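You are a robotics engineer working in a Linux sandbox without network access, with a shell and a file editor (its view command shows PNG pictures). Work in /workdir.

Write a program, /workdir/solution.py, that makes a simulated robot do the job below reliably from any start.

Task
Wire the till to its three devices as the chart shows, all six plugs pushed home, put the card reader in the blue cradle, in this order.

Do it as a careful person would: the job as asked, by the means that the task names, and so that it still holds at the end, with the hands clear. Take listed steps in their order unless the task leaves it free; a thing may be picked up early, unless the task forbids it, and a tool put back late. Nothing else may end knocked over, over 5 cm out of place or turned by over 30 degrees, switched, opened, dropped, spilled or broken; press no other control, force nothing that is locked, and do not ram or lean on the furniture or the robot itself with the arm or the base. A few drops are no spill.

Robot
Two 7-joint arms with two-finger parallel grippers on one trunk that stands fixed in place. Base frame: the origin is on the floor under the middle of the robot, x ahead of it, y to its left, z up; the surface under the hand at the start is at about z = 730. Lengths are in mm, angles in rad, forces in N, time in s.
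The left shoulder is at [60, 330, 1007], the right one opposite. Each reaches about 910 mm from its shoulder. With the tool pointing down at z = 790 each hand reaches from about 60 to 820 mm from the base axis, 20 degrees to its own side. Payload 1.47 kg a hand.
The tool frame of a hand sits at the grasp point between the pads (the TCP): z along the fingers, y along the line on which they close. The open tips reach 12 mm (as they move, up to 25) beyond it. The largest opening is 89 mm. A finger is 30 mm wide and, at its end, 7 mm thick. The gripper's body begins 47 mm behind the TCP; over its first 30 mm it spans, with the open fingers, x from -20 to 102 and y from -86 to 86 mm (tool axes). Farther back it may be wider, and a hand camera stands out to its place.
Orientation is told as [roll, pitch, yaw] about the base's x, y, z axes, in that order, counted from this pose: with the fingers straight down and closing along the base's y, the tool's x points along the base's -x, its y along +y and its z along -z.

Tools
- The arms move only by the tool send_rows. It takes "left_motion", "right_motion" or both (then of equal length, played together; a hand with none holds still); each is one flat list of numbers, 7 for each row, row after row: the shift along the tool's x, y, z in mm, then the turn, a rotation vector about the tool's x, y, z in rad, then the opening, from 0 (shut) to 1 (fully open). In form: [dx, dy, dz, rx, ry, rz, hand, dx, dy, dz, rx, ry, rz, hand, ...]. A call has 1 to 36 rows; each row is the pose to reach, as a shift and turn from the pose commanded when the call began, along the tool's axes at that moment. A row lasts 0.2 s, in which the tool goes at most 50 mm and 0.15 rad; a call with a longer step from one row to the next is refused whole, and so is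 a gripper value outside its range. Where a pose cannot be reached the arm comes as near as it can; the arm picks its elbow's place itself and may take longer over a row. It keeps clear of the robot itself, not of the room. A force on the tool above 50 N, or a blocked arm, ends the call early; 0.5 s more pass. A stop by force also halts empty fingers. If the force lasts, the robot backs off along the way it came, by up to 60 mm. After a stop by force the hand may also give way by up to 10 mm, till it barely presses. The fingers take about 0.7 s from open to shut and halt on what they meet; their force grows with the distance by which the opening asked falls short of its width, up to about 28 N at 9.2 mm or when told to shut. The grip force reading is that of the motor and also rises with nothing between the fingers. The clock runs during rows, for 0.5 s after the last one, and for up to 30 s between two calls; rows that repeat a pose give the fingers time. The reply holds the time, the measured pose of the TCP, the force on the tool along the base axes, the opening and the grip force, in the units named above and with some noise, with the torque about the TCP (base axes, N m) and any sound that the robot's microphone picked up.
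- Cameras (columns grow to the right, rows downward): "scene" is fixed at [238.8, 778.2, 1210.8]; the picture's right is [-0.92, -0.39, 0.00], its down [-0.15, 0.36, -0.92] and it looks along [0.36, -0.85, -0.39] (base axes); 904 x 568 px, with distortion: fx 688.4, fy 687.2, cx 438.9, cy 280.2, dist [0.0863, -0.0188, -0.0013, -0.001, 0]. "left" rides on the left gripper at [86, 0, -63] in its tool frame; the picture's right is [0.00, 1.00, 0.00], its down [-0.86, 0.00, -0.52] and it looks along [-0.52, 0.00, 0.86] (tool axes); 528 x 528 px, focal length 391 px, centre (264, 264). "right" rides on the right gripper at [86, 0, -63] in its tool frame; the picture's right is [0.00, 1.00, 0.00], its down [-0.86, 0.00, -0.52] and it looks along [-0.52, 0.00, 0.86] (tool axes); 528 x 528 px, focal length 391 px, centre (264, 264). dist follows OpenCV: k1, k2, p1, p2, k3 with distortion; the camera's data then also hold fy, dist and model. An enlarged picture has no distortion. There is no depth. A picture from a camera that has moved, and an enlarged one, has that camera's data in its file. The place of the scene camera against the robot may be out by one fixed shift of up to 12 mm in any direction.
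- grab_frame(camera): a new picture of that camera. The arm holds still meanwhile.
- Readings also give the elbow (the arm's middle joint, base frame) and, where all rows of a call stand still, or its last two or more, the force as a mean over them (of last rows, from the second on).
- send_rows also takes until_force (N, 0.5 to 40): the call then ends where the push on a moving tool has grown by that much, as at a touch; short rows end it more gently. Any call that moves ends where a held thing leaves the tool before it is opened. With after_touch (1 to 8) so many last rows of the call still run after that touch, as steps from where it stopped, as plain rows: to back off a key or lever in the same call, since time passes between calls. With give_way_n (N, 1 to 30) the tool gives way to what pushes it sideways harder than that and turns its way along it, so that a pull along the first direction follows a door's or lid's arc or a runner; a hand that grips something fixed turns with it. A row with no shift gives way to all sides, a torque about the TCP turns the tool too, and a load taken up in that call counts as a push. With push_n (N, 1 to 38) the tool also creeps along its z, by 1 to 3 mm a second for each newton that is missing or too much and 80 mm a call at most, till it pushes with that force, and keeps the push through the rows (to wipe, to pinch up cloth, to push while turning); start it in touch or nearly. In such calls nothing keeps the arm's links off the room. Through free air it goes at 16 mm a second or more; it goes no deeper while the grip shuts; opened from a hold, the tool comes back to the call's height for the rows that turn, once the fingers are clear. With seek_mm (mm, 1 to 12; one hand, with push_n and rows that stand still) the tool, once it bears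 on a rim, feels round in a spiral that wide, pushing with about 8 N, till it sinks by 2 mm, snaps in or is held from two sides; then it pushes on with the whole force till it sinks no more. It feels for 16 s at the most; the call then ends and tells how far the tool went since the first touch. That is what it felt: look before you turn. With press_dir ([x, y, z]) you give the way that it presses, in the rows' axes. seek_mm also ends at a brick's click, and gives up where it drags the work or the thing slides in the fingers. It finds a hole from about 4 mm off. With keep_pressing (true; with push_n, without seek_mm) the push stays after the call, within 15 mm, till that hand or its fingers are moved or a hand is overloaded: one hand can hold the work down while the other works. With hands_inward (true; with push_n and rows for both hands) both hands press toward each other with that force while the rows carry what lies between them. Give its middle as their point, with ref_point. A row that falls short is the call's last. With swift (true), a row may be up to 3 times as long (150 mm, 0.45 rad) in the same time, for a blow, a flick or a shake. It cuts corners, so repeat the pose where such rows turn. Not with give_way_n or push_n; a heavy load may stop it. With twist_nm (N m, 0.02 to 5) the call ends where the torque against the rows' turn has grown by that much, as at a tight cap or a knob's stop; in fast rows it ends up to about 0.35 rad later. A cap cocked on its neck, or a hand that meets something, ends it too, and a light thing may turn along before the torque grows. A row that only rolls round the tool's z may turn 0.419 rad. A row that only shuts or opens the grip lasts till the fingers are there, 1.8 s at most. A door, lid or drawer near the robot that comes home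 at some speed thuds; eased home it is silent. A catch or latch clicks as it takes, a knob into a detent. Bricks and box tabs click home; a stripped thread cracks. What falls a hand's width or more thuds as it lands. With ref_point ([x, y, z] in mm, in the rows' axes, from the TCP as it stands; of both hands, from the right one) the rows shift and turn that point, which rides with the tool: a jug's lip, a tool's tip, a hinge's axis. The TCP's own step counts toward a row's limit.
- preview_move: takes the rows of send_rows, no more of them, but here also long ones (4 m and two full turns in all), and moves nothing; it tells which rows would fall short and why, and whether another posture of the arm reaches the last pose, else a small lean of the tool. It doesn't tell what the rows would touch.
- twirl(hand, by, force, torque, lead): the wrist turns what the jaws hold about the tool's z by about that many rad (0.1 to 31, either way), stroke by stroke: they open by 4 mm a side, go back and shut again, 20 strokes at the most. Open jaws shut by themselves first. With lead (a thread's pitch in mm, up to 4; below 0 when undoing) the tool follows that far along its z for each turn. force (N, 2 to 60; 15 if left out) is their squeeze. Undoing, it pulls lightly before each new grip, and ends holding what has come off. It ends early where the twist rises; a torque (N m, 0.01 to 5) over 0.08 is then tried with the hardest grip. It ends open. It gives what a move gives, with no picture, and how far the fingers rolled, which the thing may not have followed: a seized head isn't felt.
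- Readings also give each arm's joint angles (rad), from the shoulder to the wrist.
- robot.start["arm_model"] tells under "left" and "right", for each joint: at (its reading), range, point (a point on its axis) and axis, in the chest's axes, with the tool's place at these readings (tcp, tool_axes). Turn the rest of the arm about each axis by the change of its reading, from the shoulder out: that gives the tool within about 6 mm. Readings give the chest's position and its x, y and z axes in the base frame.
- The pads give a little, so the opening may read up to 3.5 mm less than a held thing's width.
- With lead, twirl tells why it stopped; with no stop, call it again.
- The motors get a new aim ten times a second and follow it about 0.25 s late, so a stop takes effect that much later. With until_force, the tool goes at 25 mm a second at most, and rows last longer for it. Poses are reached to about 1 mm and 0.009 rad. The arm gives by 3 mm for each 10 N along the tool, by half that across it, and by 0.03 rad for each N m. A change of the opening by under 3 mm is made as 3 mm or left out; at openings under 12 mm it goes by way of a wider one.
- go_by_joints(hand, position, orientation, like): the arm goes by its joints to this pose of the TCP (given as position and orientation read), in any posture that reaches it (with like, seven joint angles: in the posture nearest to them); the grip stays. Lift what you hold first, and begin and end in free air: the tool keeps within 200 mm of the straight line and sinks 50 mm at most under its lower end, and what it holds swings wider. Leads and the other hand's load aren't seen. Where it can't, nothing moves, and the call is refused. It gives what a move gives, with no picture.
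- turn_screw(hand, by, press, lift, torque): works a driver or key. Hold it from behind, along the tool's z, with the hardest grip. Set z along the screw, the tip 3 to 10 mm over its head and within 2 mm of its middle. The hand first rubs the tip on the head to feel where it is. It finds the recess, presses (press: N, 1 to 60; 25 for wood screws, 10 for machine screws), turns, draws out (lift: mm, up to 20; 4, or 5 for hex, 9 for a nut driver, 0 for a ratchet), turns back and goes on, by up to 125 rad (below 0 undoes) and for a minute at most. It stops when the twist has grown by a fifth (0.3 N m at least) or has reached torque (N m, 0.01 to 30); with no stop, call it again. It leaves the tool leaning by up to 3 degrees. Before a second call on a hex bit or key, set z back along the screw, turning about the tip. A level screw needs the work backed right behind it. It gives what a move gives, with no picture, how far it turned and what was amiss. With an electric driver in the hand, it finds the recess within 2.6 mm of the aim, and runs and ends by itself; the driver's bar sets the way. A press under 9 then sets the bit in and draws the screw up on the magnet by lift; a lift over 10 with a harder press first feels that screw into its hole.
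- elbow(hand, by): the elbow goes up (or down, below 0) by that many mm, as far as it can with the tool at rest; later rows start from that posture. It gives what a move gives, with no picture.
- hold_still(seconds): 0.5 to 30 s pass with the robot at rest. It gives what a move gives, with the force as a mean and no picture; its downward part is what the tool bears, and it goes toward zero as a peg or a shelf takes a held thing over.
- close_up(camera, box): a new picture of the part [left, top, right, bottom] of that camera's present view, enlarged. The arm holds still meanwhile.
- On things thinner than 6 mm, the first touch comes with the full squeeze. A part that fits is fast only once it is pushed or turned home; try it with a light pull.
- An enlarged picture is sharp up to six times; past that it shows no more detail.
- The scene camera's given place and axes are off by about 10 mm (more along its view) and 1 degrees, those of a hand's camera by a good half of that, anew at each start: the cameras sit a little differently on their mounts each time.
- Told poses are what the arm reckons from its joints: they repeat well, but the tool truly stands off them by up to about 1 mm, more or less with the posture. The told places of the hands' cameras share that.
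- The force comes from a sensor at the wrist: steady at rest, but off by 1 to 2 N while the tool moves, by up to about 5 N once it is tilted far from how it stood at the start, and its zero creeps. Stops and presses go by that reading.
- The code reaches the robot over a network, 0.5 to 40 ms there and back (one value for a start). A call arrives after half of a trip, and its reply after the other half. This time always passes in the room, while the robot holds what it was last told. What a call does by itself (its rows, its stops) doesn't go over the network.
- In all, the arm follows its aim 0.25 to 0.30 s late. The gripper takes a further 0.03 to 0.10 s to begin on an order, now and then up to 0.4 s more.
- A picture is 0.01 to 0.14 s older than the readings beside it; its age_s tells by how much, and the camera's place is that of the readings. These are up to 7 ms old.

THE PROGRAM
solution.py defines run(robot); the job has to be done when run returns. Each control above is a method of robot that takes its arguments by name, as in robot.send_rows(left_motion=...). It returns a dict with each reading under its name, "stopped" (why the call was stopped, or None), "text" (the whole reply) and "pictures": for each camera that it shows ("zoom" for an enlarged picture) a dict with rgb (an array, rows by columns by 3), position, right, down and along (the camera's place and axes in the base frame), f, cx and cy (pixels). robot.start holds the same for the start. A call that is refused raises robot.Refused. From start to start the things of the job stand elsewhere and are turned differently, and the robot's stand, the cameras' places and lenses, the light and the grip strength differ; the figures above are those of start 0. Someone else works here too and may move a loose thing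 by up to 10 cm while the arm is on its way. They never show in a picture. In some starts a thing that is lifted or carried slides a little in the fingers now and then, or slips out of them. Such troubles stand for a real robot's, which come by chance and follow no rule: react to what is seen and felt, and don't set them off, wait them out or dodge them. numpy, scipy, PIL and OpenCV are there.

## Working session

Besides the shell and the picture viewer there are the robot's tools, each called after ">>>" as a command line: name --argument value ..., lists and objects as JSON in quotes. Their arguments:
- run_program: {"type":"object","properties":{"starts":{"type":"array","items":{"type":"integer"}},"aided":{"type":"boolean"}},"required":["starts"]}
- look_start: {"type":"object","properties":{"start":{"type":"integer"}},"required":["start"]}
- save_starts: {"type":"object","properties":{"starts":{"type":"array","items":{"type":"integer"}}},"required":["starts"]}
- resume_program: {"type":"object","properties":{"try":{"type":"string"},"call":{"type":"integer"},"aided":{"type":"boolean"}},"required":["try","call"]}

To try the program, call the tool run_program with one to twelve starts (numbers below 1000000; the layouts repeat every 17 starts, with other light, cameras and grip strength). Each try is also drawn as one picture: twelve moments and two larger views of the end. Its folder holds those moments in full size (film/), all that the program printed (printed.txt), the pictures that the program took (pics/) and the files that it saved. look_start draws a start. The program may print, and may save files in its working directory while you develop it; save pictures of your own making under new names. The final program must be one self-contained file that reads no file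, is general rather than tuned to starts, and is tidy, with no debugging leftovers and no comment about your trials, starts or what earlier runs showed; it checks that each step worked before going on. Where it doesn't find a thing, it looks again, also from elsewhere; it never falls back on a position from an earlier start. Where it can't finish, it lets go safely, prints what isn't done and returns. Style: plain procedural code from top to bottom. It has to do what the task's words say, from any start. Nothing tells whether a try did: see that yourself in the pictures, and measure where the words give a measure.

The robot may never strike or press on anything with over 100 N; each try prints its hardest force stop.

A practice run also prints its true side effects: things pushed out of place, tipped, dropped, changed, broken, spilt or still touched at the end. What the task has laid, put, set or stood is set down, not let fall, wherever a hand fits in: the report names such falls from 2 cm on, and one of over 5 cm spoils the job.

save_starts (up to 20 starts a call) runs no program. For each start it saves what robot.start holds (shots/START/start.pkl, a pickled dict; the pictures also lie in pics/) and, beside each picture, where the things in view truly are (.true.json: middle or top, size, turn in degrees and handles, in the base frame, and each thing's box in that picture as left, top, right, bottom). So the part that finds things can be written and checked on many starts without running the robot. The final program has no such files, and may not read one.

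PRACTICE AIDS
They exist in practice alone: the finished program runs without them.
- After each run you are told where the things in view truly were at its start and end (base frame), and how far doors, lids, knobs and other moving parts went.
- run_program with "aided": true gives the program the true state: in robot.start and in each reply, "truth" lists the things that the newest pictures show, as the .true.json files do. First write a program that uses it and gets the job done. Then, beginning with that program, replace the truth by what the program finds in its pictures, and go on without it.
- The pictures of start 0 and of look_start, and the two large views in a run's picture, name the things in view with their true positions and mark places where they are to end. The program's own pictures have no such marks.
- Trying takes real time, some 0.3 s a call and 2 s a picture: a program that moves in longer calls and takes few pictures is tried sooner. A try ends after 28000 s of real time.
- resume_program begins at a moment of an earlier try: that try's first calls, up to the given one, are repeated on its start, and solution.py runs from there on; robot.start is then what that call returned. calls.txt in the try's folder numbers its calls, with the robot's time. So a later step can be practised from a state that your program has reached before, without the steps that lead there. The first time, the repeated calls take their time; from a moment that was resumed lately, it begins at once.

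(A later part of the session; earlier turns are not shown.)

```bash
cd /workdir; cat src/h_do.py src/y_debug.py; cat build.sh tlib.py t2.py t3.py t4.py
```

```text
# ---------------------------------------------------------------- handling

def over_table(hand, opening):
    """Height of the fingertips' lowest corner over the table."""
    place, axes = tool_pose(hand)
    return (place + axes[:, 2] * finger_reach(opening))[2] - 15 * abs(axes[2, 0]) - state["table"]


def lower(hand, depth, force=3.0):
    """Go gently down by `depth` at most; tells whether something was touched."""
    goal = shifted(tool_pose(hand), -depth * Z)
    if depth > 14 and not move(hand, shifted(goal, 10 * Z), step=5.0, until_force=force + 1):
        return True
    move(hand, goal, step=1.5, until_force=force)
    return bool(state["reply"]["stopped"])


def let_go(hand, opening):
    """Open the fingers and draw them off the way they came."""
    set_fingers(hand, opening)
    move(hand, backed(tool_pose(hand), 20), step=5.0, until_force=8.0)
    move(hand, backed(tool_pose(hand), 50))
    state["load"] = None


def set_down(hand, opening):
    """Lower what the hand holds until it rests, and let go."""
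    if grip_width(hand) > 2:
        lower(hand, max(over_table(hand, grip_width(hand)), 0) + 3)
    let_go(hand, opening)


def hover(grip):
    """Bring the hand over its grip with the fingers ready, and take a picture."""
    hand, above = grip["hand"], backed(grip["tool"], HOVER)
    if not (travel(hand, above, grip["wrist"]) or move(hand, above)):
        return None
    return look(hand)


def reaimed(grip, pose):
    """The same grip on a thing that has been seen more exactly, or None if it has been moved."""
    along, height, lean, flip = grip["style"]
    tool = grip_pose(pose, grip["width"], along, height, lean, flip)
    print('  reaim', (tool[0] - grip['tool'][0]).round(1), round(angle_between(tool[1], grip['tool'][1]), 3))  #D
    if np.linalg.norm(tool[0] - grip["tool"][0]) > 10 or angle_between(tool[1], grip["tool"][1]) > 0.3:
        return None
    return dict(grip, tool=tool, hold=compose(inverse(tool), level(pose)))


def reach_down(grip):
    """Bring the open fingers down round a thing; a low grip takes its height from a touch of the table."""
    hand, height = grip["hand"], grip["style"][1]
    move(hand, backed(grip["tool"], HOVER - 25), opening=grip["opening"], rest=2)
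    move(hand, backed(grip["tool"], 35), step=20.0)
    if not move(hand, backed(grip["tool"], 7), step=5.0, until_force=4.0):
        return False
    if height > CABLE_HEIGHT:
        return move(hand, grip["tool"], step=2.0, until_force=4.0) or tool_pose(hand)[0][2] < grip["tool"][0][2] + 2.5
    move(hand, shifted(grip["tool"], 4 * Z), step=2.0, until_force=4.0)
    touched = lower(hand, over_table(hand, grip["opening"]) + 3.5)
    error = over_table(hand, grip["opening"])
    print('  touch', touched, round(error + state['table'], 1))  #D
    if touched and abs(state["table"] + error - state["origin"][2] - 0.5) < 3:
        state["table"] += error
    move(hand, shifted(tool_pose(hand), (height + 0.8) * Z))
    return error < 6


def take_plug(plug, grip):
    """Pick a plug up by its sides; gives the grip as it turned out, or None."""
    colour, view = plug["colour"], hover(grip)
    if view is None:
        return None
    pose, seen = fit_plug(view, colour, plug["pose"], np.diag([4, 4, 0.2, 0.03, 0.05, 0.15]))
    if plug["socket"] in state["ajar"]:
        pose = pose[0], plug["pose"][1]
    check_truth(colour + ' plug', pose, seen)  #D
    grip = reaimed(grip, pose) if seen > 0.4 else None
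    if grip is None:
        return None
    hand = grip["hand"]
    if reach_down(grip):
        state["load"] = grip
        width = set_fingers(hand, 0.0)
        print('  width', width)  #D
        if width > grip["width"] + 1.2 and over_table(hand, width) < CABLE_HEIGHT:
            set_fingers(hand, grip["opening"])
            move(hand, shifted(tool_pose(hand), 4.5 * Z))
            width = set_fingers(hand, 0.0)
        if -3.0 < width - grip["width"] < 1.2:
            if grip["style"][1] < CABLE_HEIGHT:
                pose = shifted(pose, along_sight(view, pose[0], state["table"] + PLUG_HEIGHT / 2))
            grip["hold"] = compose(inverse(tool_pose(hand)), level(pose))
            return grip
    let_go(hand, grip["opening"])
    return None


def still_held(grip):
    return abs(grip_width(grip["hand"]) - grip["width"] + 1) < 3


def held_pose(grip):
    return compose(tool_pose(grip["hand"]), grip["hold"])


def carry(grip, poses, step=25.0):
    """Take the held thing through these poses, stopping if it catches or slips out."""
    for pose in poses:
        goal = holding(grip, pose)
        if not (move(grip["hand"], goal, step=step, until_force=CARRY_FORCE) and still_held(grip)):
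            return False
    return True


def way_to(grip, goal, height, back):
    """Poses that lift the held thing to `height`, keep it `back` from the devices and end over the goal."""
    start, limit = held_pose(grip), state["origin"][0] - back
    up = np.array([start[0][0], start[0][1], state["table"] + height])
    poses = [(up, start[1])]
    if up[0] > limit + 5:
        poses.append((np.r_[limit, up[1:]], start[1]))
    return poses + [(np.array([min(goal[0][0], limit), goal[0][1], up[2]]), goal[1])]


def see_in_hand(grip, colour, view):
    """Measure how the plug has slid or tipped between the fingers; tells whether it was seen."""
    tool, (place, axes) = tool_pose(grip["hand"]), grip["hold"]
    expected = compose(tool, (place * [1, 0, 1], axes))
    sight = unit((expected[0] - camera_pose(view)[0]) @ expected[1])
    spread = np.diag([0.0, 0.3, 0.0, 0.01, 0.2, 0.01])
    spread[:3, 0], spread[:3, 2] = 5.0 * np.cross(sight, Y), 0.2 * sight
    pose, seen = fit_plug(view, colour, expected, spread, flanks=False)
    print('  in hand', (pose[0] - expected[0]).round(2), cv2.Rodrigues(expected[1].T @ pose[1])[0].ravel().round(3), seen)  #D
    if seen > 0.25:
        grip["hold"] = compose(inverse(tool), pose if angle_between(pose[1], expected[1]) > 0.045 else (pose[0], expected[1]))
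    return seen > 0.25


def creep(hand, shift):
    """A small step on from the pose last commanded; gives the force on the tool afterwards."""
    row = [*(tool_pose(hand)[1].T @ shift).tolist(), 0.0, 0.0, 0.0, state["opening"][hand] / FULL_OPENING]
    return np.array(act("send_rows", **{hand + "_motion": row})[hand + "_ft_force"])


def press(grip, socket):
    """Step the plug ahead, giving way sideways, until it has snapped home or will go no farther.

    Tells whether it is in the hole at all, and not just bearing on the face beside it.
    """
    hand, home = grip["hand"], seated_pose(socket)[0]
    free, load, heard, touch = creep(hand, 0 * X), np.zeros(3), len(state["heard"]), np.inf
    for _ in range(40):
        load = creep(hand, np.r_[1.0, np.clip(0.12 * load[1:], -0.5, 0.5)]) - free
        depth = (held_pose(grip)[0] - home)[0]
        touch = min(touch, depth) if -load[0] > 2 else np.inf if -load[0] < 1 else touch
        snapped = "snap" in state["heard"][heard:]
        entered = snapped or socket in state["ajar"] or depth - touch > 2
        print('  press', (held_pose(grip)[0] - home).round(1), load.round(1), 'SNAP' * snapped, cv2.Rodrigues(held_pose(grip)[1])[0].ravel().round(3))  #D
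        if -load[0] > (14 if snapped else PUSH_FORCE if entered else 11.5) or depth > 9 or not still_held(grip):
            break
    creep(hand, 0.16 * load[0] * X)
    if snapped:
        state["snapped"].add(socket)
    return entered


def line_up(grip, socket):
    """Hold the plug before its socket and measure both in one picture; tells whether the push can follow."""
    hand, colour = grip["hand"], socket[0]
    if not carry(grip, [shifted(seated_pose(socket), np.array([-LEADS[colour]["tip"] - 29, 0, -1.5]))], step=5.0):
        return False
    view = look(hand, held_pose(grip)[0] + 8 * X, 70.0)
    seen = see_in_hand(grip, colour, view)
    place = find_socket([view], colour, state["sockets"][socket], 1.5)
    show_in_hand(view, grip, colour, place)  #D
    if place is not None:
        print('  socket slid', (0.7 * along_sight(view, place, state["table"] + SOCKET_HEIGHT)).round(2))  #D
        state["sockets"][socket] = place + 0.7 * along_sight(view, place, state["table"] + SOCKET_HEIGHT)
        state["origin"][0] += 0.4 * (state["sockets"][socket] - state["origin"])[0]
    return seen and clearance([holding(grip, seated_pose(socket))], grip["width"], fixed_boxes(DEVICE_BOXES)) > 2


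def push_home(grip, socket):
    """Feel for the hole round where it was seen and push the plug in; tells whether it went in."""
    hand, tip, home = grip["hand"], LEADS[socket[0]]["tip"], seated_pose(socket)
    move(hand, holding(grip, shifted(home, -(tip + 12) * X)), step=4.0, until_force=CARRY_FORCE)
    for across, up in ((0, 0), (0, 0), (0, 1.8), (0, -1.8), (1.7, 0), (-1.7, 0), (0, 3.6), (0, -3.6)):
        for gap in (7.0, 5.0, 3.0):
            move(hand, holding(grip, shifted(home, np.array([-tip - gap, across, up]))), step=2.0)
        print('  try', socket, across, up)  #D
        if press(grip, socket):
            return True
        # The face tells how far ahead the plug really is; a picture's error lies along the line of sight.
        error = (held_pose(grip)[0] - home[0])[0] + tip - 1
        grip["hold"] = compose(inverse(tool_pose(hand)), shifted(held_pose(grip), np.clip(error, -6, 6) * np.array([-1, 0, 0.5])))
        print('  face error', round(error, 1))  #D
        move(hand, shifted(tool_pose(hand), -7 * X), step=2.0, until_force=25.0)
        if not still_held(grip):
            break
    return False


def leave_in_socket(grip, socket):
    let_go(grip["hand"], grip["width"] + 16)
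    return note_socket(grip["hand"], socket)


def insert_plug(plan):
    socket = plan["thing"]["socket"]
    grip = take_plug(plan["thing"], plan["grip"])
    if grip is None:
        return False
    if socket in state["ajar"]:
        press(grip, socket)
        if socket in state["snapped"]:
            return leave_in_socket(grip, socket)
        if not move(grip["hand"], holding(grip, shifted(seated_pose(socket), -40 * X)), step=2.0, until_force=25.0):
            return leave_in_socket(grip, socket)
        state["seated"].discard(socket)
        del state["ajar"][socket]
    if carry(grip, way_to(grip, shifted(seated_pose(socket), -60 * X), 48.0, 75.0)) and line_up(grip, socket) and push_home(grip, socket):
        return leave_in_socket(grip, socket)
    if still_held(grip) and held_pose(grip)[0][0] > state["origin"][0] - 100:
        carry(grip, [shifted(held_pose(grip), (state["origin"][0] - 110 - held_pose(grip)[0][0]) * X)])
    set_down(grip["hand"], grip["opening"])
    return False


def shift_plug(plan):
    grip = take_plug(plan["thing"], plan["grip"])
    if grip is None:
        return False
    arrived = carry(grip, way_to(grip, plan["spot"], 42.0, 75.0))
    set_down(grip["hand"], grip["opening"])
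    return arrived


def pull_plug(plan):
    grip, colour = plan["grip"], plan["thing"]["colour"]
    pose = compose(grip["tool"], grip["hold"])
    view = hover(grip)
    if view is None:
        return False
    points = patch(pose, (-12, 12), (-9, 9), 1.0)
    cable = points[sample(tint(view, colour)[1].astype(np.float32), pixels(view, points[None]))[0] > 0.5]
    grip = reaimed(grip, (cable.mean(axis=0), pose[1])) if len(cable) > 40 else None
    if grip is None:
        return False
    hand, drawn = grip["hand"], False
    if reach_down(grip):
        state["load"] = grip
        if 0.5 < set_fingers(hand, 0.0) < 6:
            start = shifted(tool_pose(hand), 4 * Z)
            drawn = move(hand, start) and move(hand, shifted(start, plan["spot"][0] - plan["thing"]["pose"][0]), step=5.0, until_force=CARRY_FORCE)
    let_go(hand, grip["opening"])
    return drawn


def take_reader(reader, grip):
    """Pick the reader up by its sides; gives the grip as it turned out, or None."""
    view = hover(grip)
    if view is None:
        return None
    pose, match = fit_reader(view, reader["pose"], np.array([4, 4, 2, 0.04, 0.03, 0.1]))
    check_truth('card reader', pose, match)  #D
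    grip = reaimed(grip, pose) if match > 0.3 else None
    if grip is None:
        return None
    hand = grip["hand"]
    if reach_down(grip):
        state["load"] = grip
        set_fingers(hand, 0.0)
        if still_held(grip):
            grip["hold"] = compose(inverse(tool_pose(hand)), pose)
            return grip
    let_go(hand, grip["opening"])
    return None


def see_reader_in_hand(grip):
    pose, match = fit_reader(look(grip["hand"]), held_pose(grip), np.array([6, 1, 3, 0.02, 0.1, 0.02]))
    print('  reader in hand', (pose[0] - held_pose(grip)[0]).round(1), cv2.Rodrigues(held_pose(grip)[1].T @ pose[1])[0].ravel().round(3), round(match, 2))  #D
    if match > 0.3:
        grip["hold"] = compose(inverse(tool_pose(grip["hand"])), pose)
    return match > 0.3


def shift_reader(plan):
    grip = take_reader(plan["thing"], plan["grip"])
    if grip is None:
        return False
    arrived = carry(grip, way_to(grip, plan["spot"], READER_SIZE[2] / 2 + 20, 75.0))
    arrived = arrived and carry(grip, [shifted(plan["spot"], 20 * Z)])
    set_down(grip["hand"], grip["opening"])
    return arrived


def lies_in_cradle(hand):
    """Whether the reader is seen lying flat on the floor of the cradle's pocket."""
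    floor = state["sockets"]["red", "cradle"] + POCKET
    travel(hand, looking_at(floor + 28 * Z, 250, 0.8, 0.0))
    pose = find_reader(look(hand), floor[:2] - 90, floor[:2] + 90, floor[2] - state["table"])
    if pose is None:
        return False
    offset = pose[0] - floor - READER_SIZE[2] / 2 * Z
    print('  in cradle?', offset.round(1), pose[1][:, 2].round(3))  #D
    return bool(np.all(np.abs(offset) < [10, 7, 4]) and pose[1][2, 2] > np.cos(0.07))


def cradle_reader(plan):
    grip = take_reader(plan["thing"], plan["grip"])
    if grip is None:
        return False
    hand, pocket = grip["hand"], pocket_pose(grip)
    over = shifted(pocket, 27 * Z)
    before = shifted(over, -165 * X)
    if carry(grip, way_to(grip, before, READER_SIZE[2] / 2 + 37, 77.0)) and see_reader_in_hand(grip) and carry(grip, [before, over]):
        for _ in range(3):
            if not (see_reader_in_hand(grip) and carry(grip, [shifted(pocket, 23 * Z)])):
                break
            lower(hand, 27.0)
            print('  lowered', (held_pose(grip)[0] - pocket[0]).round(1))  #D
            if held_pose(grip)[0][2] < pocket[0][2] + 4.5:
                let_go(hand, READER_SIZE[1] + 14)
                state["stowed"] = lies_in_cradle(hand)
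                return state["stowed"]
            carry(grip, [over])
    if still_held(grip) and held_pose(grip)[0][0] > before[0][0] + 5:
        carry(grip, [shifted(held_pose(grip), 5 * Z), shifted(before, np.array([-60, 0, 5]))])
    set_down(hand, grip["opening"])
    return False


# ---------------------------------------------------------------- the job

def perform(plan):
    """Carry out a plan, remember a failure, and look at the plugs if one was heard to come out."""
    print('DO', plan['do'].__name__, plan['thing'].get('colour', ''), plan['thing'].get('socket', ''), plan['grip']['hand'], np.round(plan['grip']['style'], 2), plan['thing']['pose'][0].round(), plan['spot'][0].round() if 'spot' in plan else '', 'call', state['calls'])  #D
    done = plan["do"](plan)
    print('RESULT', done)  #D
    if not done:
        state["setbacks"].append((compose(plan["grip"]["tool"], plan["grip"]["hold"])[0], plan["grip"]["hand"]))
    if "spot" in plan:
        state["shifts"].append(plan["thing"].get("socket"))
    if "pop" in state["heard"]:
        inspect(state["seated"])
    state["heard"] = ""


def not_home():
    return [socket for socket in SOCKETS if socket not in state["seated"] or socket in state["ajar"]]


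def work():
    """Look, plan one step and do it, until a last look shows the job done or nothing more can be tried."""
    idle = 0
    for _ in range(45):
        scene = survey()
        if (state["stowed"] and not not_home()) or idle == 2:
            return
        plan = plan_wiring(scene) if not_home() else plan_stowing(scene)
        idle = 0 if plan else idle + 1
        if plan:
            perform(plan)


def run(robot):
    state.clear()
    state.update(robot=robot, reply=robot.start, opening=dict.fromkeys(SIDE, FULL_OPENING), table=730.0, busy="left",
                 camera_fix={}, lens={}, wood={}, seated=set(), snapped=set(), ajar={}, stowed=False, heard="",
                 setbacks=[], shifts=[], load=None)
    start_debug()  #D
    try:
        if find_devices():
            work()
        else:
            print("Not done: the till's sockets were not found.")
    except robot.Refused as refusal:
        print("The robot refused a move:", refusal)
        if state["load"]:
            set_down(state["load"]["hand"], state["load"]["opening"])
    for hand in SIDE:
        rest(hand)
    for colour, device in not_home():
        print(f"Not done: the {colour} plug is not home in the {device}.")
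    if not state["stowed"]:
        print("Not done: the card reader is not in its cradle.")
    elif not not_home():
        print("The till is wired and the card reader lies in its cradle.")
import time, pickle  #D
def trace(control, arguments):  #D
    r = state["reply"]; hand = arguments.get('hand') or ('left' if 'left_motion' in arguments else 'right' if 'right_motion' in arguments else state.get('last_hand', 'left')); state['last_hand'] = hand; state['calls'] = state.get('calls', 0) + 1  #D
    extra = [l for l in r['text'].split('\n') if 'heard' in l or 'went since' in l or 'short' in l]  #D
    opts = {k: v for k, v in arguments.items() if k in ('until_force', 'push_n', 'seek_mm')}  #D
    if control != 'hold_still': print(f"   {r['time_s']:.0f} {hand[0]} {control[:4]} {r[hand + '_position']} {r[hand + '_orientation']} F{r[hand + '_ft_force']} w{r[hand + '_gripper_width']} j3,7 {r[hand + '_joint angles'][2]},{r[hand + '_joint angles'][6]} {opts or ''} {(r['stopped'] or '')[:110]} {extra or ''}")  #D
import builtins  #D
def print(*a):  #D
    line = ' '.join(str(b) for b in a)  #D
    if 'logfile' in state: state['logfile'].write(line + '\n'); state['logfile'].flush()  #D
    if 'logfile' not in state or line.startswith(('Not done', 'The ')): builtins.print(line)  #D
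def start_debug():  #D
    state['logfile'] = open('log.txt', 'w'); state['n'] = 0; state['truth'] = []; state['t0'] = time.time(); robot = state['robot']  #D
    for name in ('grab_frame', 'close_up'):  #D
        def wrapped(f=getattr(robot, name), **k):  #D
            r = f(**k); state['calls'] = state.get('calls', 0) + 1; state['truth'] = r.get('truth', []); return r  #D
        setattr(robot, name, wrapped)  #D
def keep(name, image, data):  #D
    state['n'] = state.get('n', 0) + 1; name = f"d{state['n']:02d}_{name}"; print('  saved', name, 'real', round(time.time() - state.get('t0', 0)))  #D
    cv2.imwrite(name + '.jpg', np.clip(image, 0, 255).astype('u1')[:, :, ::-1])  #D
    slim = lambda v: {k: (x.astype('u1') if k == 'rgb' else x) for k, x in v.items() if k not in ('balanced', 'grey')}  #D
    data = dict(data, views=[slim(v) for v in data['views']], state={k: v for k, v in state.items() if k not in ('robot', 'logfile', 'lens', 'reply', 'load')}, reply={k: v for k, v in state['reply'].items() if k != 'pictures'})  #D
    pickle.dump(data, open(name + '.pkl', 'wb'))  #D
def check_truth(name, pose, score):  #D
    T = [t for t in state.get('truth', []) if t['name'] == name]  #D
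    cen = pose[0] + (pose[1][:, 0] * (LEADS[name.split()[0]]['tip'] - 10) / 2 if 'plug' in name else 0)  #D
    if T: t = min(T, key=lambda t: np.linalg.norm(cen - t['centre'])); print('  truth', name, (cen - t['centre']).round(1), round((np.degrees(heading(pose[1][:, 0])) - t['yaw'] + 90) % 360 - 180, 1), t['centre'], t['tilt'], round(score, 2))  #D
def show_scene(scene, views):  #D
    low, high = state['origin'][:2] + FREE_STRETCH + [[-30, 0], [0, 0]]; grid = table_grid(low, high, 1.0, 4.0)  #D
    nearest = np.argmin([np.abs(grid[..., 1] - v['told'][0][1]) + 1e4 * ~in_picture(v, pixels(v, grid)) for v in views], axis=0)  #D
    im = np.ascontiguousarray(sum(sample(v['rgb'], pixels(v, grid)) * (nearest == i)[..., None] for i, v in enumerate(views)).astype('u1'))  #D
    for t in scene['plugs'] + ([scene['reader']] if scene['reader'] else []):  #D
        (p, R), h = t['box']; q = p + np.array([[1, 1, 0], [1.3, 0, 0], [1, -1, 0], [-1, -1, 0], [-1, 1, 0]]) * (h + 3) @ R.T  #D
        cv2.polylines(im, [(q[:, :2] - low)[:, ::-1].round().astype('i4')], True, (0, 255, 0))  #D
    for c in scene['courses'].values(): im[tuple(np.clip((c[::5, :2] - low).round().astype(int), 0, np.array(im.shape[:2]) - 1).T)] = 255  #D
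    state['im'] = im[::-1, ::-1] if 'logfile' not in state else None  #D
    print('  covering', {a[0] + '<' + b[0]: round(float(v), 1) for (a, b), v in scene['covering'].items() if v > 0.05})  #D
    print('SCENE', len(views), [(p['colour'][0], *(p['pose'][0] - state['origin']).round().astype(int).tolist(), round(np.degrees(heading(p['pose'][1][:, 0]))), round(float(p['score']), 2)) for p in scene['plugs']])  #D
    if 'logfile' in state: keep('scene', im[::-1, ::-1], dict(views=views))  #D
def show_in_hand(view, grip, colour, place):  #D
    im = view['rgb'].astype('u1').copy(); pose = held_pose(grip); v, u = np.mgrid[0:528:2, 0:528:2]  #D
    near = np.hypot(u - pixels(view, pose[0])[0], v - pixels(view, pose[0])[1]) < 190; sp = np.c_[u[near], v[near]][::3]  #D
    gap = passing(colour, pose, camera_pose(view)[0], rays(view, sp))[0]; im[tuple(sp[np.abs(gap) < .12].T[::-1])] = (0, 255, 0)  #D
    if place is not None:  #D
        h = np.array(LEADS[colour]['hole']) / 2; cv2.polylines(im, [pixels(view, place + np.array([[0, a * h[0], b * h[1]] for a, b in ((1, 1), (1, -1), (-1, -1), (-1, 1))])).round().astype('i4')], True, (0, 255, 255))  #D
    print('  cam in tool', compose(inverse(tool_pose(grip['hand'])), view['told'])[0].round(2), (cv2.Rodrigues(CAMERA_AXES.T @ tool_pose(grip['hand'])[1].T @ view['told'][1])[0].ravel() * 1000).round(1))  #D
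    check_truth(colour + ' plug', pose, 0); keep('hand', im[::-1, ::-1], dict(views=[view], grip=grip, colour=colour))  #D
#!/bin/bash
cd /workdir
if [ "$1" = final ]; then cat src/[a-h]_*.py | grep -v '#D$' > solution.py; else cat src/[a-y]_*.py > solution.py; fi
python -c "import ast;ast.parse(open('solution.py').read())" && wc -l solution.py
import pickle,glob,time,sys
for f in sorted(glob.glob('/workdir/src/[a-y]_*.py')): exec(open(f).read())
def load(d): return pickle.load(open(d+'/log.pkl','rb'))
def setup(L,pre='far'):
    state['camera_fix']={}
    for l in L: l['v']=as_view(l['hand'],l['pic'])
    for h in SIDE: state['camera_fix'][h]=calibrate_camera([l['v'] for l in L if l['name']==pre+h])
def truth(L,name): return [t for t in L[-1]['r']['truth'] if t['name']==name]
def rect(v,o,a,b,na,nb,s,grid=10,gam=.7):
    A,B=np.meshgrid(np.arange(-na,na,s),np.arange(-nb,nb,s))
    im=sample(v['rgb'],pixels(v,np.array(o,float)+A[...,None]*np.array(a)+B[...,None]*np.array(b))); im=(255*(im/255)**gam).astype('u1')
    if grid:
        for g in np.arange(-(na//grid)*grid,na,grid):
            u=int(round((g+na)/s)); im[::6,u]=(0,255,0); cv2.putText(im,'%g'%g,(u,10),0,.35,(255,0,255))
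        for g in np.arange(-(nb//grid)*grid,nb,grid):
            u=int(round((g+nb)/s)); im[u,::6]=(0,255,0); cv2.putText(im,'%g'%g,(0,u),0,.35,(255,0,255))
    return im
def save(ims,n,name='v/a.png'):
    ims=list(ims)
    while len(ims)%n: ims.append(ims[0]*0)
    cv2.imwrite(name,np.vstack([np.hstack(ims[i:i+n]) for i in range(0,len(ims),n)]).astype('u1')[:,:,::-1])
import json
def pic(path):
    d=json.load(open(path[:-4]+'.json')); d['rgb']=cv2.imread(path)[:,:,::-1].copy(); return d
def runviews(d,hand): return [as_view(hand,pic(f)) for f in sorted(glob.glob(f'/workdir/runs/{d}/pics/*_{hand}.png'))[1:5]]
def restore(d,n,kind):
    D=pickle.load(open(glob.glob(f'/workdir/runs/{d}/d{n:02d}_{kind}.pkl')[0],'rb')); state.clear(); state.update(D['state']); state['reply']=D['reply']
    for v in D['views']: v['rgb']=v['rgb'].astype('f4'); v['grey']=v['rgb'].mean(2)
    class R: start=pickle.load(open('/workdir/shots/0/start.pkl','rb'))
    state['robot']=R
    return D
def first(s):
    d=sorted(glob.glob(f'/workdir/runs/00[789]_start{s}'))[0].split('/')[-1]
    D=restore(d,1,'scene'); state.update(ajar={},snapped=set(),shifts=[])
    if s==6: state['camera_fix']['right']=np.array([5.5,4.2,14,-1.3,-5.2,-9])
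    return D
from tlib import *
ims=[];S={}
for s in range(17):
    D=first(s); t=time.time(); print('==',s)
    sc=read_scene(D['views']); show_scene(sc,D['views']); print(round(time.time()-t,1),{c:len(v) for c,v in sc['courses'].items()})
    for so in SOCKETS:
        v=min(D['views'], key=lambda view: abs(view["told"][0][1] - state["sockets"][so][1]))
        if plug_in_socket(v,so) is not None: print('FALSE',so)
    for p in sc['plugs']: p.pop('view')
    S[s]=(sc,{k:v for k,v in state.items() if k!='robot'})
    im=np.ascontiguousarray(state['im'][60:,130:]); im=cv2.resize(im,None,fx=0.62,fy=0.62,interpolation=cv2.INTER_AREA); cv2.putText(im,str(s),(5,20),0,0.7,(255,255,255),2); ims.append(im)
pickle.dump(S,open('scenes.pkl','wb')); save(ims,3,'m.jpg')
from tlib import *
S=pickle.load(open('scenes.pkl','rb'))
col=[(60,90,255),(230,40,40),(240,210,40)]
def draw(layout,txt):
    im=np.full((125,290,3),110,'u1'); f=lambda z:np.c_[(440-np.atleast_1d(z).imag)/3,(70-np.atleast_1d(z).real)/3].round().astype('i4')
    cv2.polylines(im,[f(np.array([-500j,500j]))],0,(0,0,0)); cv2.polylines(im,[f(np.array([-265-500j,-265+500j]))],0,(0,0,0))
    for i in range(6): cv2.circle(im,tuple(f(seat(i)[0]+25)[0].tolist()),2,col[i//2],-1)
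    for l in range(3):
        cv2.polylines(im,[f(sketch_course(l,layout[2*l:2*l+2]))],0,col[l],1)
        for e in layout[2*l:2*l+2]: cv2.polylines(im,[f(on_axis(e,-15,15))],0,col[l],5)
    cv2.putText(im,txt,(3,12),0,.42,(255,255,255)); im[:,0]=0; return im
rows=[]; K=float(sys.argv[2])
for s in map(int,sys.argv[1].split(',')):
    sc,st=S[s]; state.clear(); state.update(st); layout,under=sketch_scene(sc); t=time.time(); ims=[draw(layout,f'{s}')]; line=f'{s}: out {outlook(layout,under):.1f} |'; n=[0]*6
    for step in range(12):
        C=[]
        for i in range(6):
            if layout[i]==seat(i): continue
            stuck=layout[i][0].real>25 and layout[i][0].imag<260
            if not stuck:
                c,m,u=after_move(layout,under,i,seat(i)); C.append((K*c+outlook(m,u)+.1*(i<2),i,'seat',c,m,u))
            for x in (-100,-150,-195):
                for y in np.arange(-450,500,30):
                    d=abs(complex(x,y)-layout[i][0])
                    if 35<d<330:
                        c,m,u=after_move(layout,under,i,(complex(x,y),1+0j)); C.append((1+K*c+outlook(m,u)+d/1000+.5*n[i]-1.5*stuck,i,f'({x},{y})',c,m,u))
        if not C: break
        _,i,k,c,layout,under=min(C,key=lambda c:c[0]); name='BBRRYY'[i]+'12'[i%2]; n[i]+=1
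        line+=f' {name}{k if k!="seat" else ""}'+(f'[{c:.1f}]' if c>.05 else ''); ims.append(draw(layout,f'{name} {k} {c:.1f}'))
    print(line, '  t',round(time.time()-t,1)); rows.append((ims+[ims[0]*0]*9)[:7])
save([i for r in rows for i in r],7,'m.jpg')
from tlib import *
S=pickle.load(open('scenes.pkl','rb'))
class R: start=pickle.load(open('/workdir/shots/0/start.pkl','rb'))
for s in map(int,sys.argv[1].split(',')):
    sc,st=S[s]; state.clear(); state.update(st); state['robot']=R; t=time.time(); print('==',s)
    p=plan_wiring(sc)
    print('->',p['do'].__name__,p['thing'].get('socket'),p['grip']['hand'],np.round(p['grip']['style'],2),(p['spot'][0]-state['origin']).round() if 'spot' in p else '',round(heading(p['spot'][1][:,0]),2) if 'spot' in p else '',[len(q['grips']) for q in sc['plugs']],round(time.time()-t,1))
```

```bash
cd /workdir; ls runs | grep 011; for s in 47 48 38 45; do echo == $s; grep -n -E "reader|DO (cradle|shift_reader)|RESULT False|lowered|in cradle" runs/011_start$s/log.txt | head -30; done; ls runs/011_start48/pics | tail -40
```

```text
011_start34
011_start35
011_start38
011_start40
011_start42
011_start44
011_start45
011_start46
011_start47
011_start48
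011_start49
011_start50
== 47
35:reader [ 612.2 -276.8  744.2] 2.44 0.85 0.68
39:DO shift_reader   right [ 0.   11.46  0.    0.  ] [ 612. -277.  744.] [ 616. -320.  744.] call 50
44:  truth card reader [0.4 0.1 0.3] -0.3 [610.0, -276.0, 744.0] 0 0.45
68:reader [ 618.5 -321.1  744.5] 2.61 0.9 0.68
104:reader [ 618.5 -321.1  744.2] 2.61 0.9 0.68
194:reader [ 618.7 -321.1  744.3] 2.6 0.9 0.69
287:reader [ 618.7 -320.9  744.4] 2.61 0.89 0.69
388:reader [ 618.5 -320.9  744.5] 2.61 0.89 0.69
483:reader [ 618.7 -321.   744.3] 2.61 0.9 0.68
519:reader [ 618.4 -321.2  744.4] 2.61 0.9 0.69
624:reader [ 618.6 -320.9  744.3] 2.61 0.89 0.68
723:reader [ 618.8 -321.1  744.3] 2.62 0.9 0.67
727:DO cradle_reader   right [-0.   11.49  0.48  1.  ] [ 619. -321.  744.]  call 537
730:  truth card reader [0.4 0.2 0.1] 0.3 [617.0, -321.0, 744.0] 0 0.67
739:  reader in hand [ 0.2  0.  -0.2] [ 0.001 -0.001  0.   ] 0.28
744:RESULT False
765:reader [626.6 -61.  744.3] -3.05 0.64 0.23
766:reader [626.6 -70.2 744.3] 3.06 0.66 0.26
774:reader [626.6 -61.  744.3] -3.05 0.64 0.23
775:reader [626.6 -63.2 744.4] -3.12 0.64 0.23
776:reader [626.7 -69.1 744.3] 3.06 0.63 0.23
777:reader [626.6 -70.2 744.3] 3.06 0.66 0.26
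786:reader [626.6 -61.  744.3] -3.05 0.64 0.23
787:reader [626.6 -63.2 744.4] -3.12 0.64 0.23
788:reader [626.7 -69.1 744.3] 3.06 0.63 0.23
789:reader [626.6 -70.2 744.3] 3.06 0.66 0.26
807:reader [626.3 -60.9 744.4] -3.05 0.64 0.23
808:reader [624.9 -69.4 744.4] 3.06 0.66 0.27
815:reader [626.3 -60.9 744.4] -3.05 0.64 0.23
816:reader [626.6 -63.2 744.1] -3.13 0.64 0.23
== 48
35:reader [ 510.6 -302.9  743.2] 1.36 0.86 0.66
71:reader [ 510.7 -302.2  744.3] 1.36 0.87 0.66
103:reader [ 510.5 -302.2  744.4] 1.36 0.87 0.66
137:reader [ 510.2 -302.5  744.6] 1.36 0.86 0.66
238:reader [ 510.1 -302.2  744.3] 1.36 0.85 0.63
334:reader [ 510.7 -302.6  744.3] 1.36 0.85 0.66
431:reader [ 510.8 -302.4  744.2] 1.36 0.85 0.65
539:reader [ 510.4 -302.4  744.6] 1.36 0.88 0.66
580:reader [ 510.2 -302.4  744.3] 1.36 0.87 0.66
677:reader [ 510.3 -302.5  744.2] 1.36 0.87 0.66
776:reader [ 510.5 -302.3  744.2] 1.36 0.87 0.65
780:DO cradle_reader   right [-0.   11.48  0.33  1.  ] [ 510. -302.  744.]  call 576
783:  truth card reader [ 0.1 -0.1 -0.2] -0.0 [510.0, -302.0, 744.0] 0 0.67
792:  reader in hand [ 0.5 -0.1 -0.1] [-0.     0.003 -0.   ] 0.37
795:  reader in hand [ 0.3 -0.2 -0.2] [ 0.    -0.003 -0.001] 0.28
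802:RESULT False
818:reader [ 568.2 -116.3  744. ] 3.13 0.82 0.57
822:DO cradle_reader   right [ 0.   11.29  0.33  0.  ] [ 568. -116.  744.]  call 614
827:  truth card reader [ 0.1 -0.3 -3.7] 0.3 [567.0, -116.0, 748.0] 3 0.23
828:RESULT False
844:reader [ 568.1 -116.9  744.2] 3.14 0.83 0.56
848:DO cradle_reader   right [-0.   11.52  0.33  1.  ] [ 568. -117.  744.]  call 635
853:  truth card reader [ 1.7 -0.7 -3.6] -0.0 [567.0, -116.0, 748.0] 3 0.4
862:  reader in hand [0.4 0.1 0.5] [ 0.     0.018 -0.   ] 0.29
867:RESULT False
888:reader [ 628.  -109.9  744.2] -3.05 0.63 0.23
889:reader [ 626.3 -119.9  744.1] 3.05 0.64 0.26
897:reader [ 628.  -109.9  744.2] -3.05 0.63 0.23
898:reader [ 626.3 -111.8  744.1] -3.14 0.65 0.24
899:reader [ 626.2 -118.1  744.7] 3.06 0.64 0.25
== 38
35:reader [ 563.4 -408.3  742.8] -1.81 0.82 0.58
39:DO shift_reader   right [ 0.  11.5  0.   0. ] [ 563. -408.  743.] [ 565. -470.  743.] call 50
44:  truth card reader [-0.4  0.5 -4.1] 0.8 [563.0, -409.0, 747.0] 3 0.47
68:reader [ 567.2 -472.2  742.7] -1.57 0.87 0.57
105:reader [ 566.6 -471.2  744. ] -1.57 0.86 0.56
144:reader [ 566.6 -471.1  744. ] -1.57 0.86 0.55
181:reader [ 521.5 -388.9  743.8] -0.88 0.78 0.57
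185:DO shift_reader   right [-0.   11.42  0.    1.  ] [ 522. -389.  744.] [ 520. -470.  743.] call 187
190:  truth card reader [-0.6  2.1 -2.1] -0.2 [521.0, -389.0, 746.0] 2 0.51
214:reader [ 521.4 -469.9  744.1] -0.53 0.83 0.56
306:reader [ 520.7 -469.6  744.6] -0.53 0.84 0.57
402:reader [ 521.4 -470.3  743.8] -0.52 0.84 0.56
510:reader [ 521.2 -470.4  744. ] -0.53 0.83 0.55
614:reader [ 521.4 -470.4  743.5] -0.53 0.84 0.57
713:reader [ 520.9 -470.4  744.1] -0.52 0.85 0.57
818:reader [ 521.1 -470.2  744.2] -0.53 0.85 0.57
822:DO cradle_reader   right [ 0.   11.46  0.33  0.  ] [ 521. -470.  744.]  call 619
827:  truth card reader [-0.9  0.8  0.2] -0.1 [522.0, -471.0, 744.0] 0 0.56
836:  reader in hand [ 0.6  0.1 -0.2] [-0.001 -0.006 -0.002] 0.42
839:  reader in hand [ 0.  -0.  -0.4] [-0.002  0.017 -0.   ] 0.28
846:RESULT False
862:reader [ 516.8 -213.   744.4] 0.0 0.84 0.52
866:DO cradle_reader   right [ 0.   11.64  0.33  0.  ] [ 517. -213.  744.]  call 659
871:  truth card reader [ 1.3  1.4 -2.1] 0.1 [516.0, -215.0, 747.0] 3 0.42
880:  reader in hand [1.7 0.1 0.4] [ 0.    -0.032  0.   ] 0.32
883:  reader in hand [ 0.4  0.  -0. ] [-0.001 -0.007 -0.   ] 0.34
887:  lowered [-0.2  0.4 -1.5]
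894:reader [ 738.1 -213.6  773.6] -0.0 0.84 0.64
895:  in cradle? [-3.5  0.8 -0. ] [0.002 0.002 1.   ]
917:The till is wired and the card reader lies in its cradle.
== 45
35:reader [ 572.9 -389.7  742.1] -0.11 0.88 0.57
39:DO shift_reader   right [-0.  11.5  0.   1. ] [ 573. -390.  742.] [ 572. -485.  742.] call 50
44:  truth card reader [-0.6  0.1 -4.8] -0.0 [571.0, -388.0, 747.0] 2 0.28
45:RESULT False
55:reader [ 572.7 -389.4  742.1] -0.11 0.89 0.58
59:DO shift_reader   right [-0.   11.48  0.    1.  ] [ 573. -389.  742.] [ 572. -485.  742.] call 71
64:  truth card reader [-1.6  0.4 -4.7] -0.1 [571.0, -388.0, 747.0] 2 0.35
88:reader [ 575.  -485.8  742.4] -0.0 0.86 0.55
124:reader [ 574.3 -485.4  744.4] -0.01 0.87 0.56
159:reader [ 574.6 -485.2  744.2] -0.0 0.87 0.56
193:reader [ 574.5 -485.2  744.4] -0.0 0.87 0.55
230:reader [ 574.7 -485.6  743.3] -0.01 0.88 0.56
327:reader [ 574.4 -485.6  743.6] -0.0 0.85 0.56
428:reader [ 574.7 -485.3  743.5] -0.0 0.87 0.55
465:reader [ 574.6 -485.3  743.5] -0.01 0.88 0.56
501:reader [ 574.3 -485.4  743.8] -0.0 0.88 0.56
595:reader [ 574.4 -485.3  744.3] -0.01 0.87 0.56
694:reader [ 574.2 -485.1  744.3] -0.01 0.88 0.57
730:reader [ 574.3 -485.3  743.7] -0.0 0.88 0.56
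834:reader [ 574.2 -485.3  744. ] -0.01 0.85 0.56
877:reader [ 574.1 -485.5  744. ] -0.01 0.87 0.57
920:reader [ 574.8 -485.7  743.5] -0.0 0.86 0.56
963:reader [ 574.2 -485.3  743.7] -0.01 0.85 0.56
1006:reader [ 574.2 -485.4  743.8] -0.01 0.86 0.57
1049:reader [ 574.9 -485.3  743.6] -0.0 0.86 0.55
1092:reader [ 575.4 -485.3  743.4] -0.0 0.85 0.5
1135:reader [ 574.2 -485.4  743.7] -0.0 0.86 0.56
1240:reader [ 573.6 -485.4  743.6] -0.0 0.86 0.52
1244:DO cradle_reader   right [-0.   11.54  0.33  1.  ] [ 574. -485.  744.]  call 979
1249:  truth card reader [-0.2 -0.1 -0.4] 1.0 [574.0, -484.0, 744.0] 0 0.59
750_left.json
750_left.png
755_left.json
755_left.png
759_left.json
759_left.png
763_left.json
763_left.png
769_right.json
769_right.png
773_right.json
773_right.png
777_right.json
777_right.png
782_right.json
782_right.png
788_left.json
788_left.png
792_left.json
792_left.png
796_left.json
796_left.png
800_left.json
800_left.png
805_left.json
805_left.png
811_right.json
811_right.png
815_right.json
815_right.png
819_right.json
819_right.png
823_right.json
823_right.png
829_left.json
829_left.png
833_left.json
833_left.png
837_left.json
837_left.png
```

```bash
cd /workdir; sed -n 778,803p runs/011_start48/log.txt | cut -c1-220; python - <<'E'
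import cv2,numpy as np
ims=[cv2.imread(f'runs/011_start48/pics/{n}_right.png') for n in (628,638,642)]
cv2.imwrite('m.jpg',np.hstack(ims))
E
ls runs/011_start48/pics | grep -E "^6[2-9].*png"
```

```text
SCENE 3 []
  saved d17_scene real 1095
DO cradle_reader   right [-0.   11.48  0.33  1.  ] [ 510. -302.  744.]  call 576
   704 r go_b [466.3, -266.6, 955.5] [0.0, -0.333, -1.778] F[1.0, -1.5, -0.2] w88.8 j3,7 0.213,-0.939   
   705 r send [518.8, -267.0, 851.9] [-0.002, -0.33, -1.789] F[1.0, -0.7, 0.0] w88.8 j3,7 0.187,-0.843   
  truth card reader [ 0.1 -0.1 -0.2] -0.0 [510.0, -302.0, 744.0] 0 0.67
  reaim [-0.4  0.2  0. ] 0.0
   708 r send [515.6, -274.8, 828.6] [0.0, -0.328, -1.778] F[1.1, -1.1, -0.1] w79.6 j3,7 0.176,-0.834   
   708 r send [514.5, -284.2, 799.9] [0.0, -0.328, -1.778] F[1.1, -0.9, -0.2] w79.6 j3,7 0.157,-0.812   
   710 r send [512.0, -293.7, 773.8] [0.0, -0.328, -1.778] F[0.9, -1.3, 0.1] w79.6 j3,7 0.136,-0.789 {'until_force': 4.0}  
   712 r send [510.9, -294.5, 766.9] [-0.005, -0.335, -1.786] F[0.7, -0.9, -0.1] w79.6 j3,7 0.131,-0.773 {'until_force': 4.0}  
   713 r send [510.9, -294.4, 766.9] [-0.005, -0.335, -1.786] F[1.0, -1.1, 0.2] w56.0 j3,7 0.131,-0.773   
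   715 r send [511.1, -294.6, 804.5] [-0.005, -0.335, -1.786] F[1.1, -1.7, -1.8] w56.0 j3,7 0.15,-0.826 {'until_force': 5.5}  
   724 r send [618.8, -116.2, 804.5] [-0.004, -0.344, -0.007] F[1.1, -1.7, -2.3] w56.0 j3,7 0.435,-2.154 {'until_force': 5.5}  
  reader in hand [ 0.5 -0.1 -0.1] [-0.     0.003 -0.   ] 0.37
   727 r send [619.7, -115.7, 823.1] [-0.005, -0.342, 0.0] F[0.4, -1.4, -2.7] w56.0 j3,7 0.469,-2.204 {'until_force': 5.5}  
   734 r send [784.7, -116.4, 823.4] [-0.005, -0.333, -0.005] F[0.8, -1.6, -2.3] w56.0 j3,7 0.456,-2.515 {'until_force': 5.5}  
  reader in hand [ 0.3 -0.2 -0.2] [ 0.    -0.003 -0.001] 0.28
   736 r send [784.6, -117.0, 828.4] [-0.005, -0.333, -0.005] F[0.9, -1.5, -2.4] w56.0 j3,7 0.459,-2.517 {'until_force': 5.5}  
   745 r send [560.1, -116.6, 829.0] [-0.005, -0.333, -0.005] F[0.9, -1.7, -2.6] w56.0 j3,7 0.508,-2.145 {'until_force': 5.5}  
   749 r send [560.5, -116.5, 771.2] [-0.004, -0.337, -0.007] F[0.8, -2.0, -0.4] w56.0 j3,7 0.372,-1.96 {'until_force': 4.0} stopped in row 14 (right hand): the force on the tool changed by as much as was asked; the comm
   750 r send [560.5, -116.4, 771.3] [-0.004, -0.337, -0.007] F[0.8, -1.6, -0.7] w79.6 j3,7 0.372,-1.96   
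   751 r send [553.3, -116.5, 789.0] [-0.004, -0.335, -0.007] F[0.9, -1.4, -0.7] w79.6 j3,7 0.415,-2.002 {'until_force': 8.0}  
   752 r send [536.7, -116.6, 836.1] [-0.006, -0.335, -0.007] F[0.8, -1.9, -0.9] w79.6 j3,7 0.534,-2.14   
RESULT False
   753 r send [477.1, -116.3, 955.2] [-0.004, -0.339, -0.007] F[0.6, -1.7, -0.8] w88.4 j3,7 0.637,-2.564   
624_right.png
628_right.png
638_right.png
642_right.png
653_right.png
657_right.png
664_left.png
670_right.png
675_right.png
679_right.png
685_left.png
692_right.png
```

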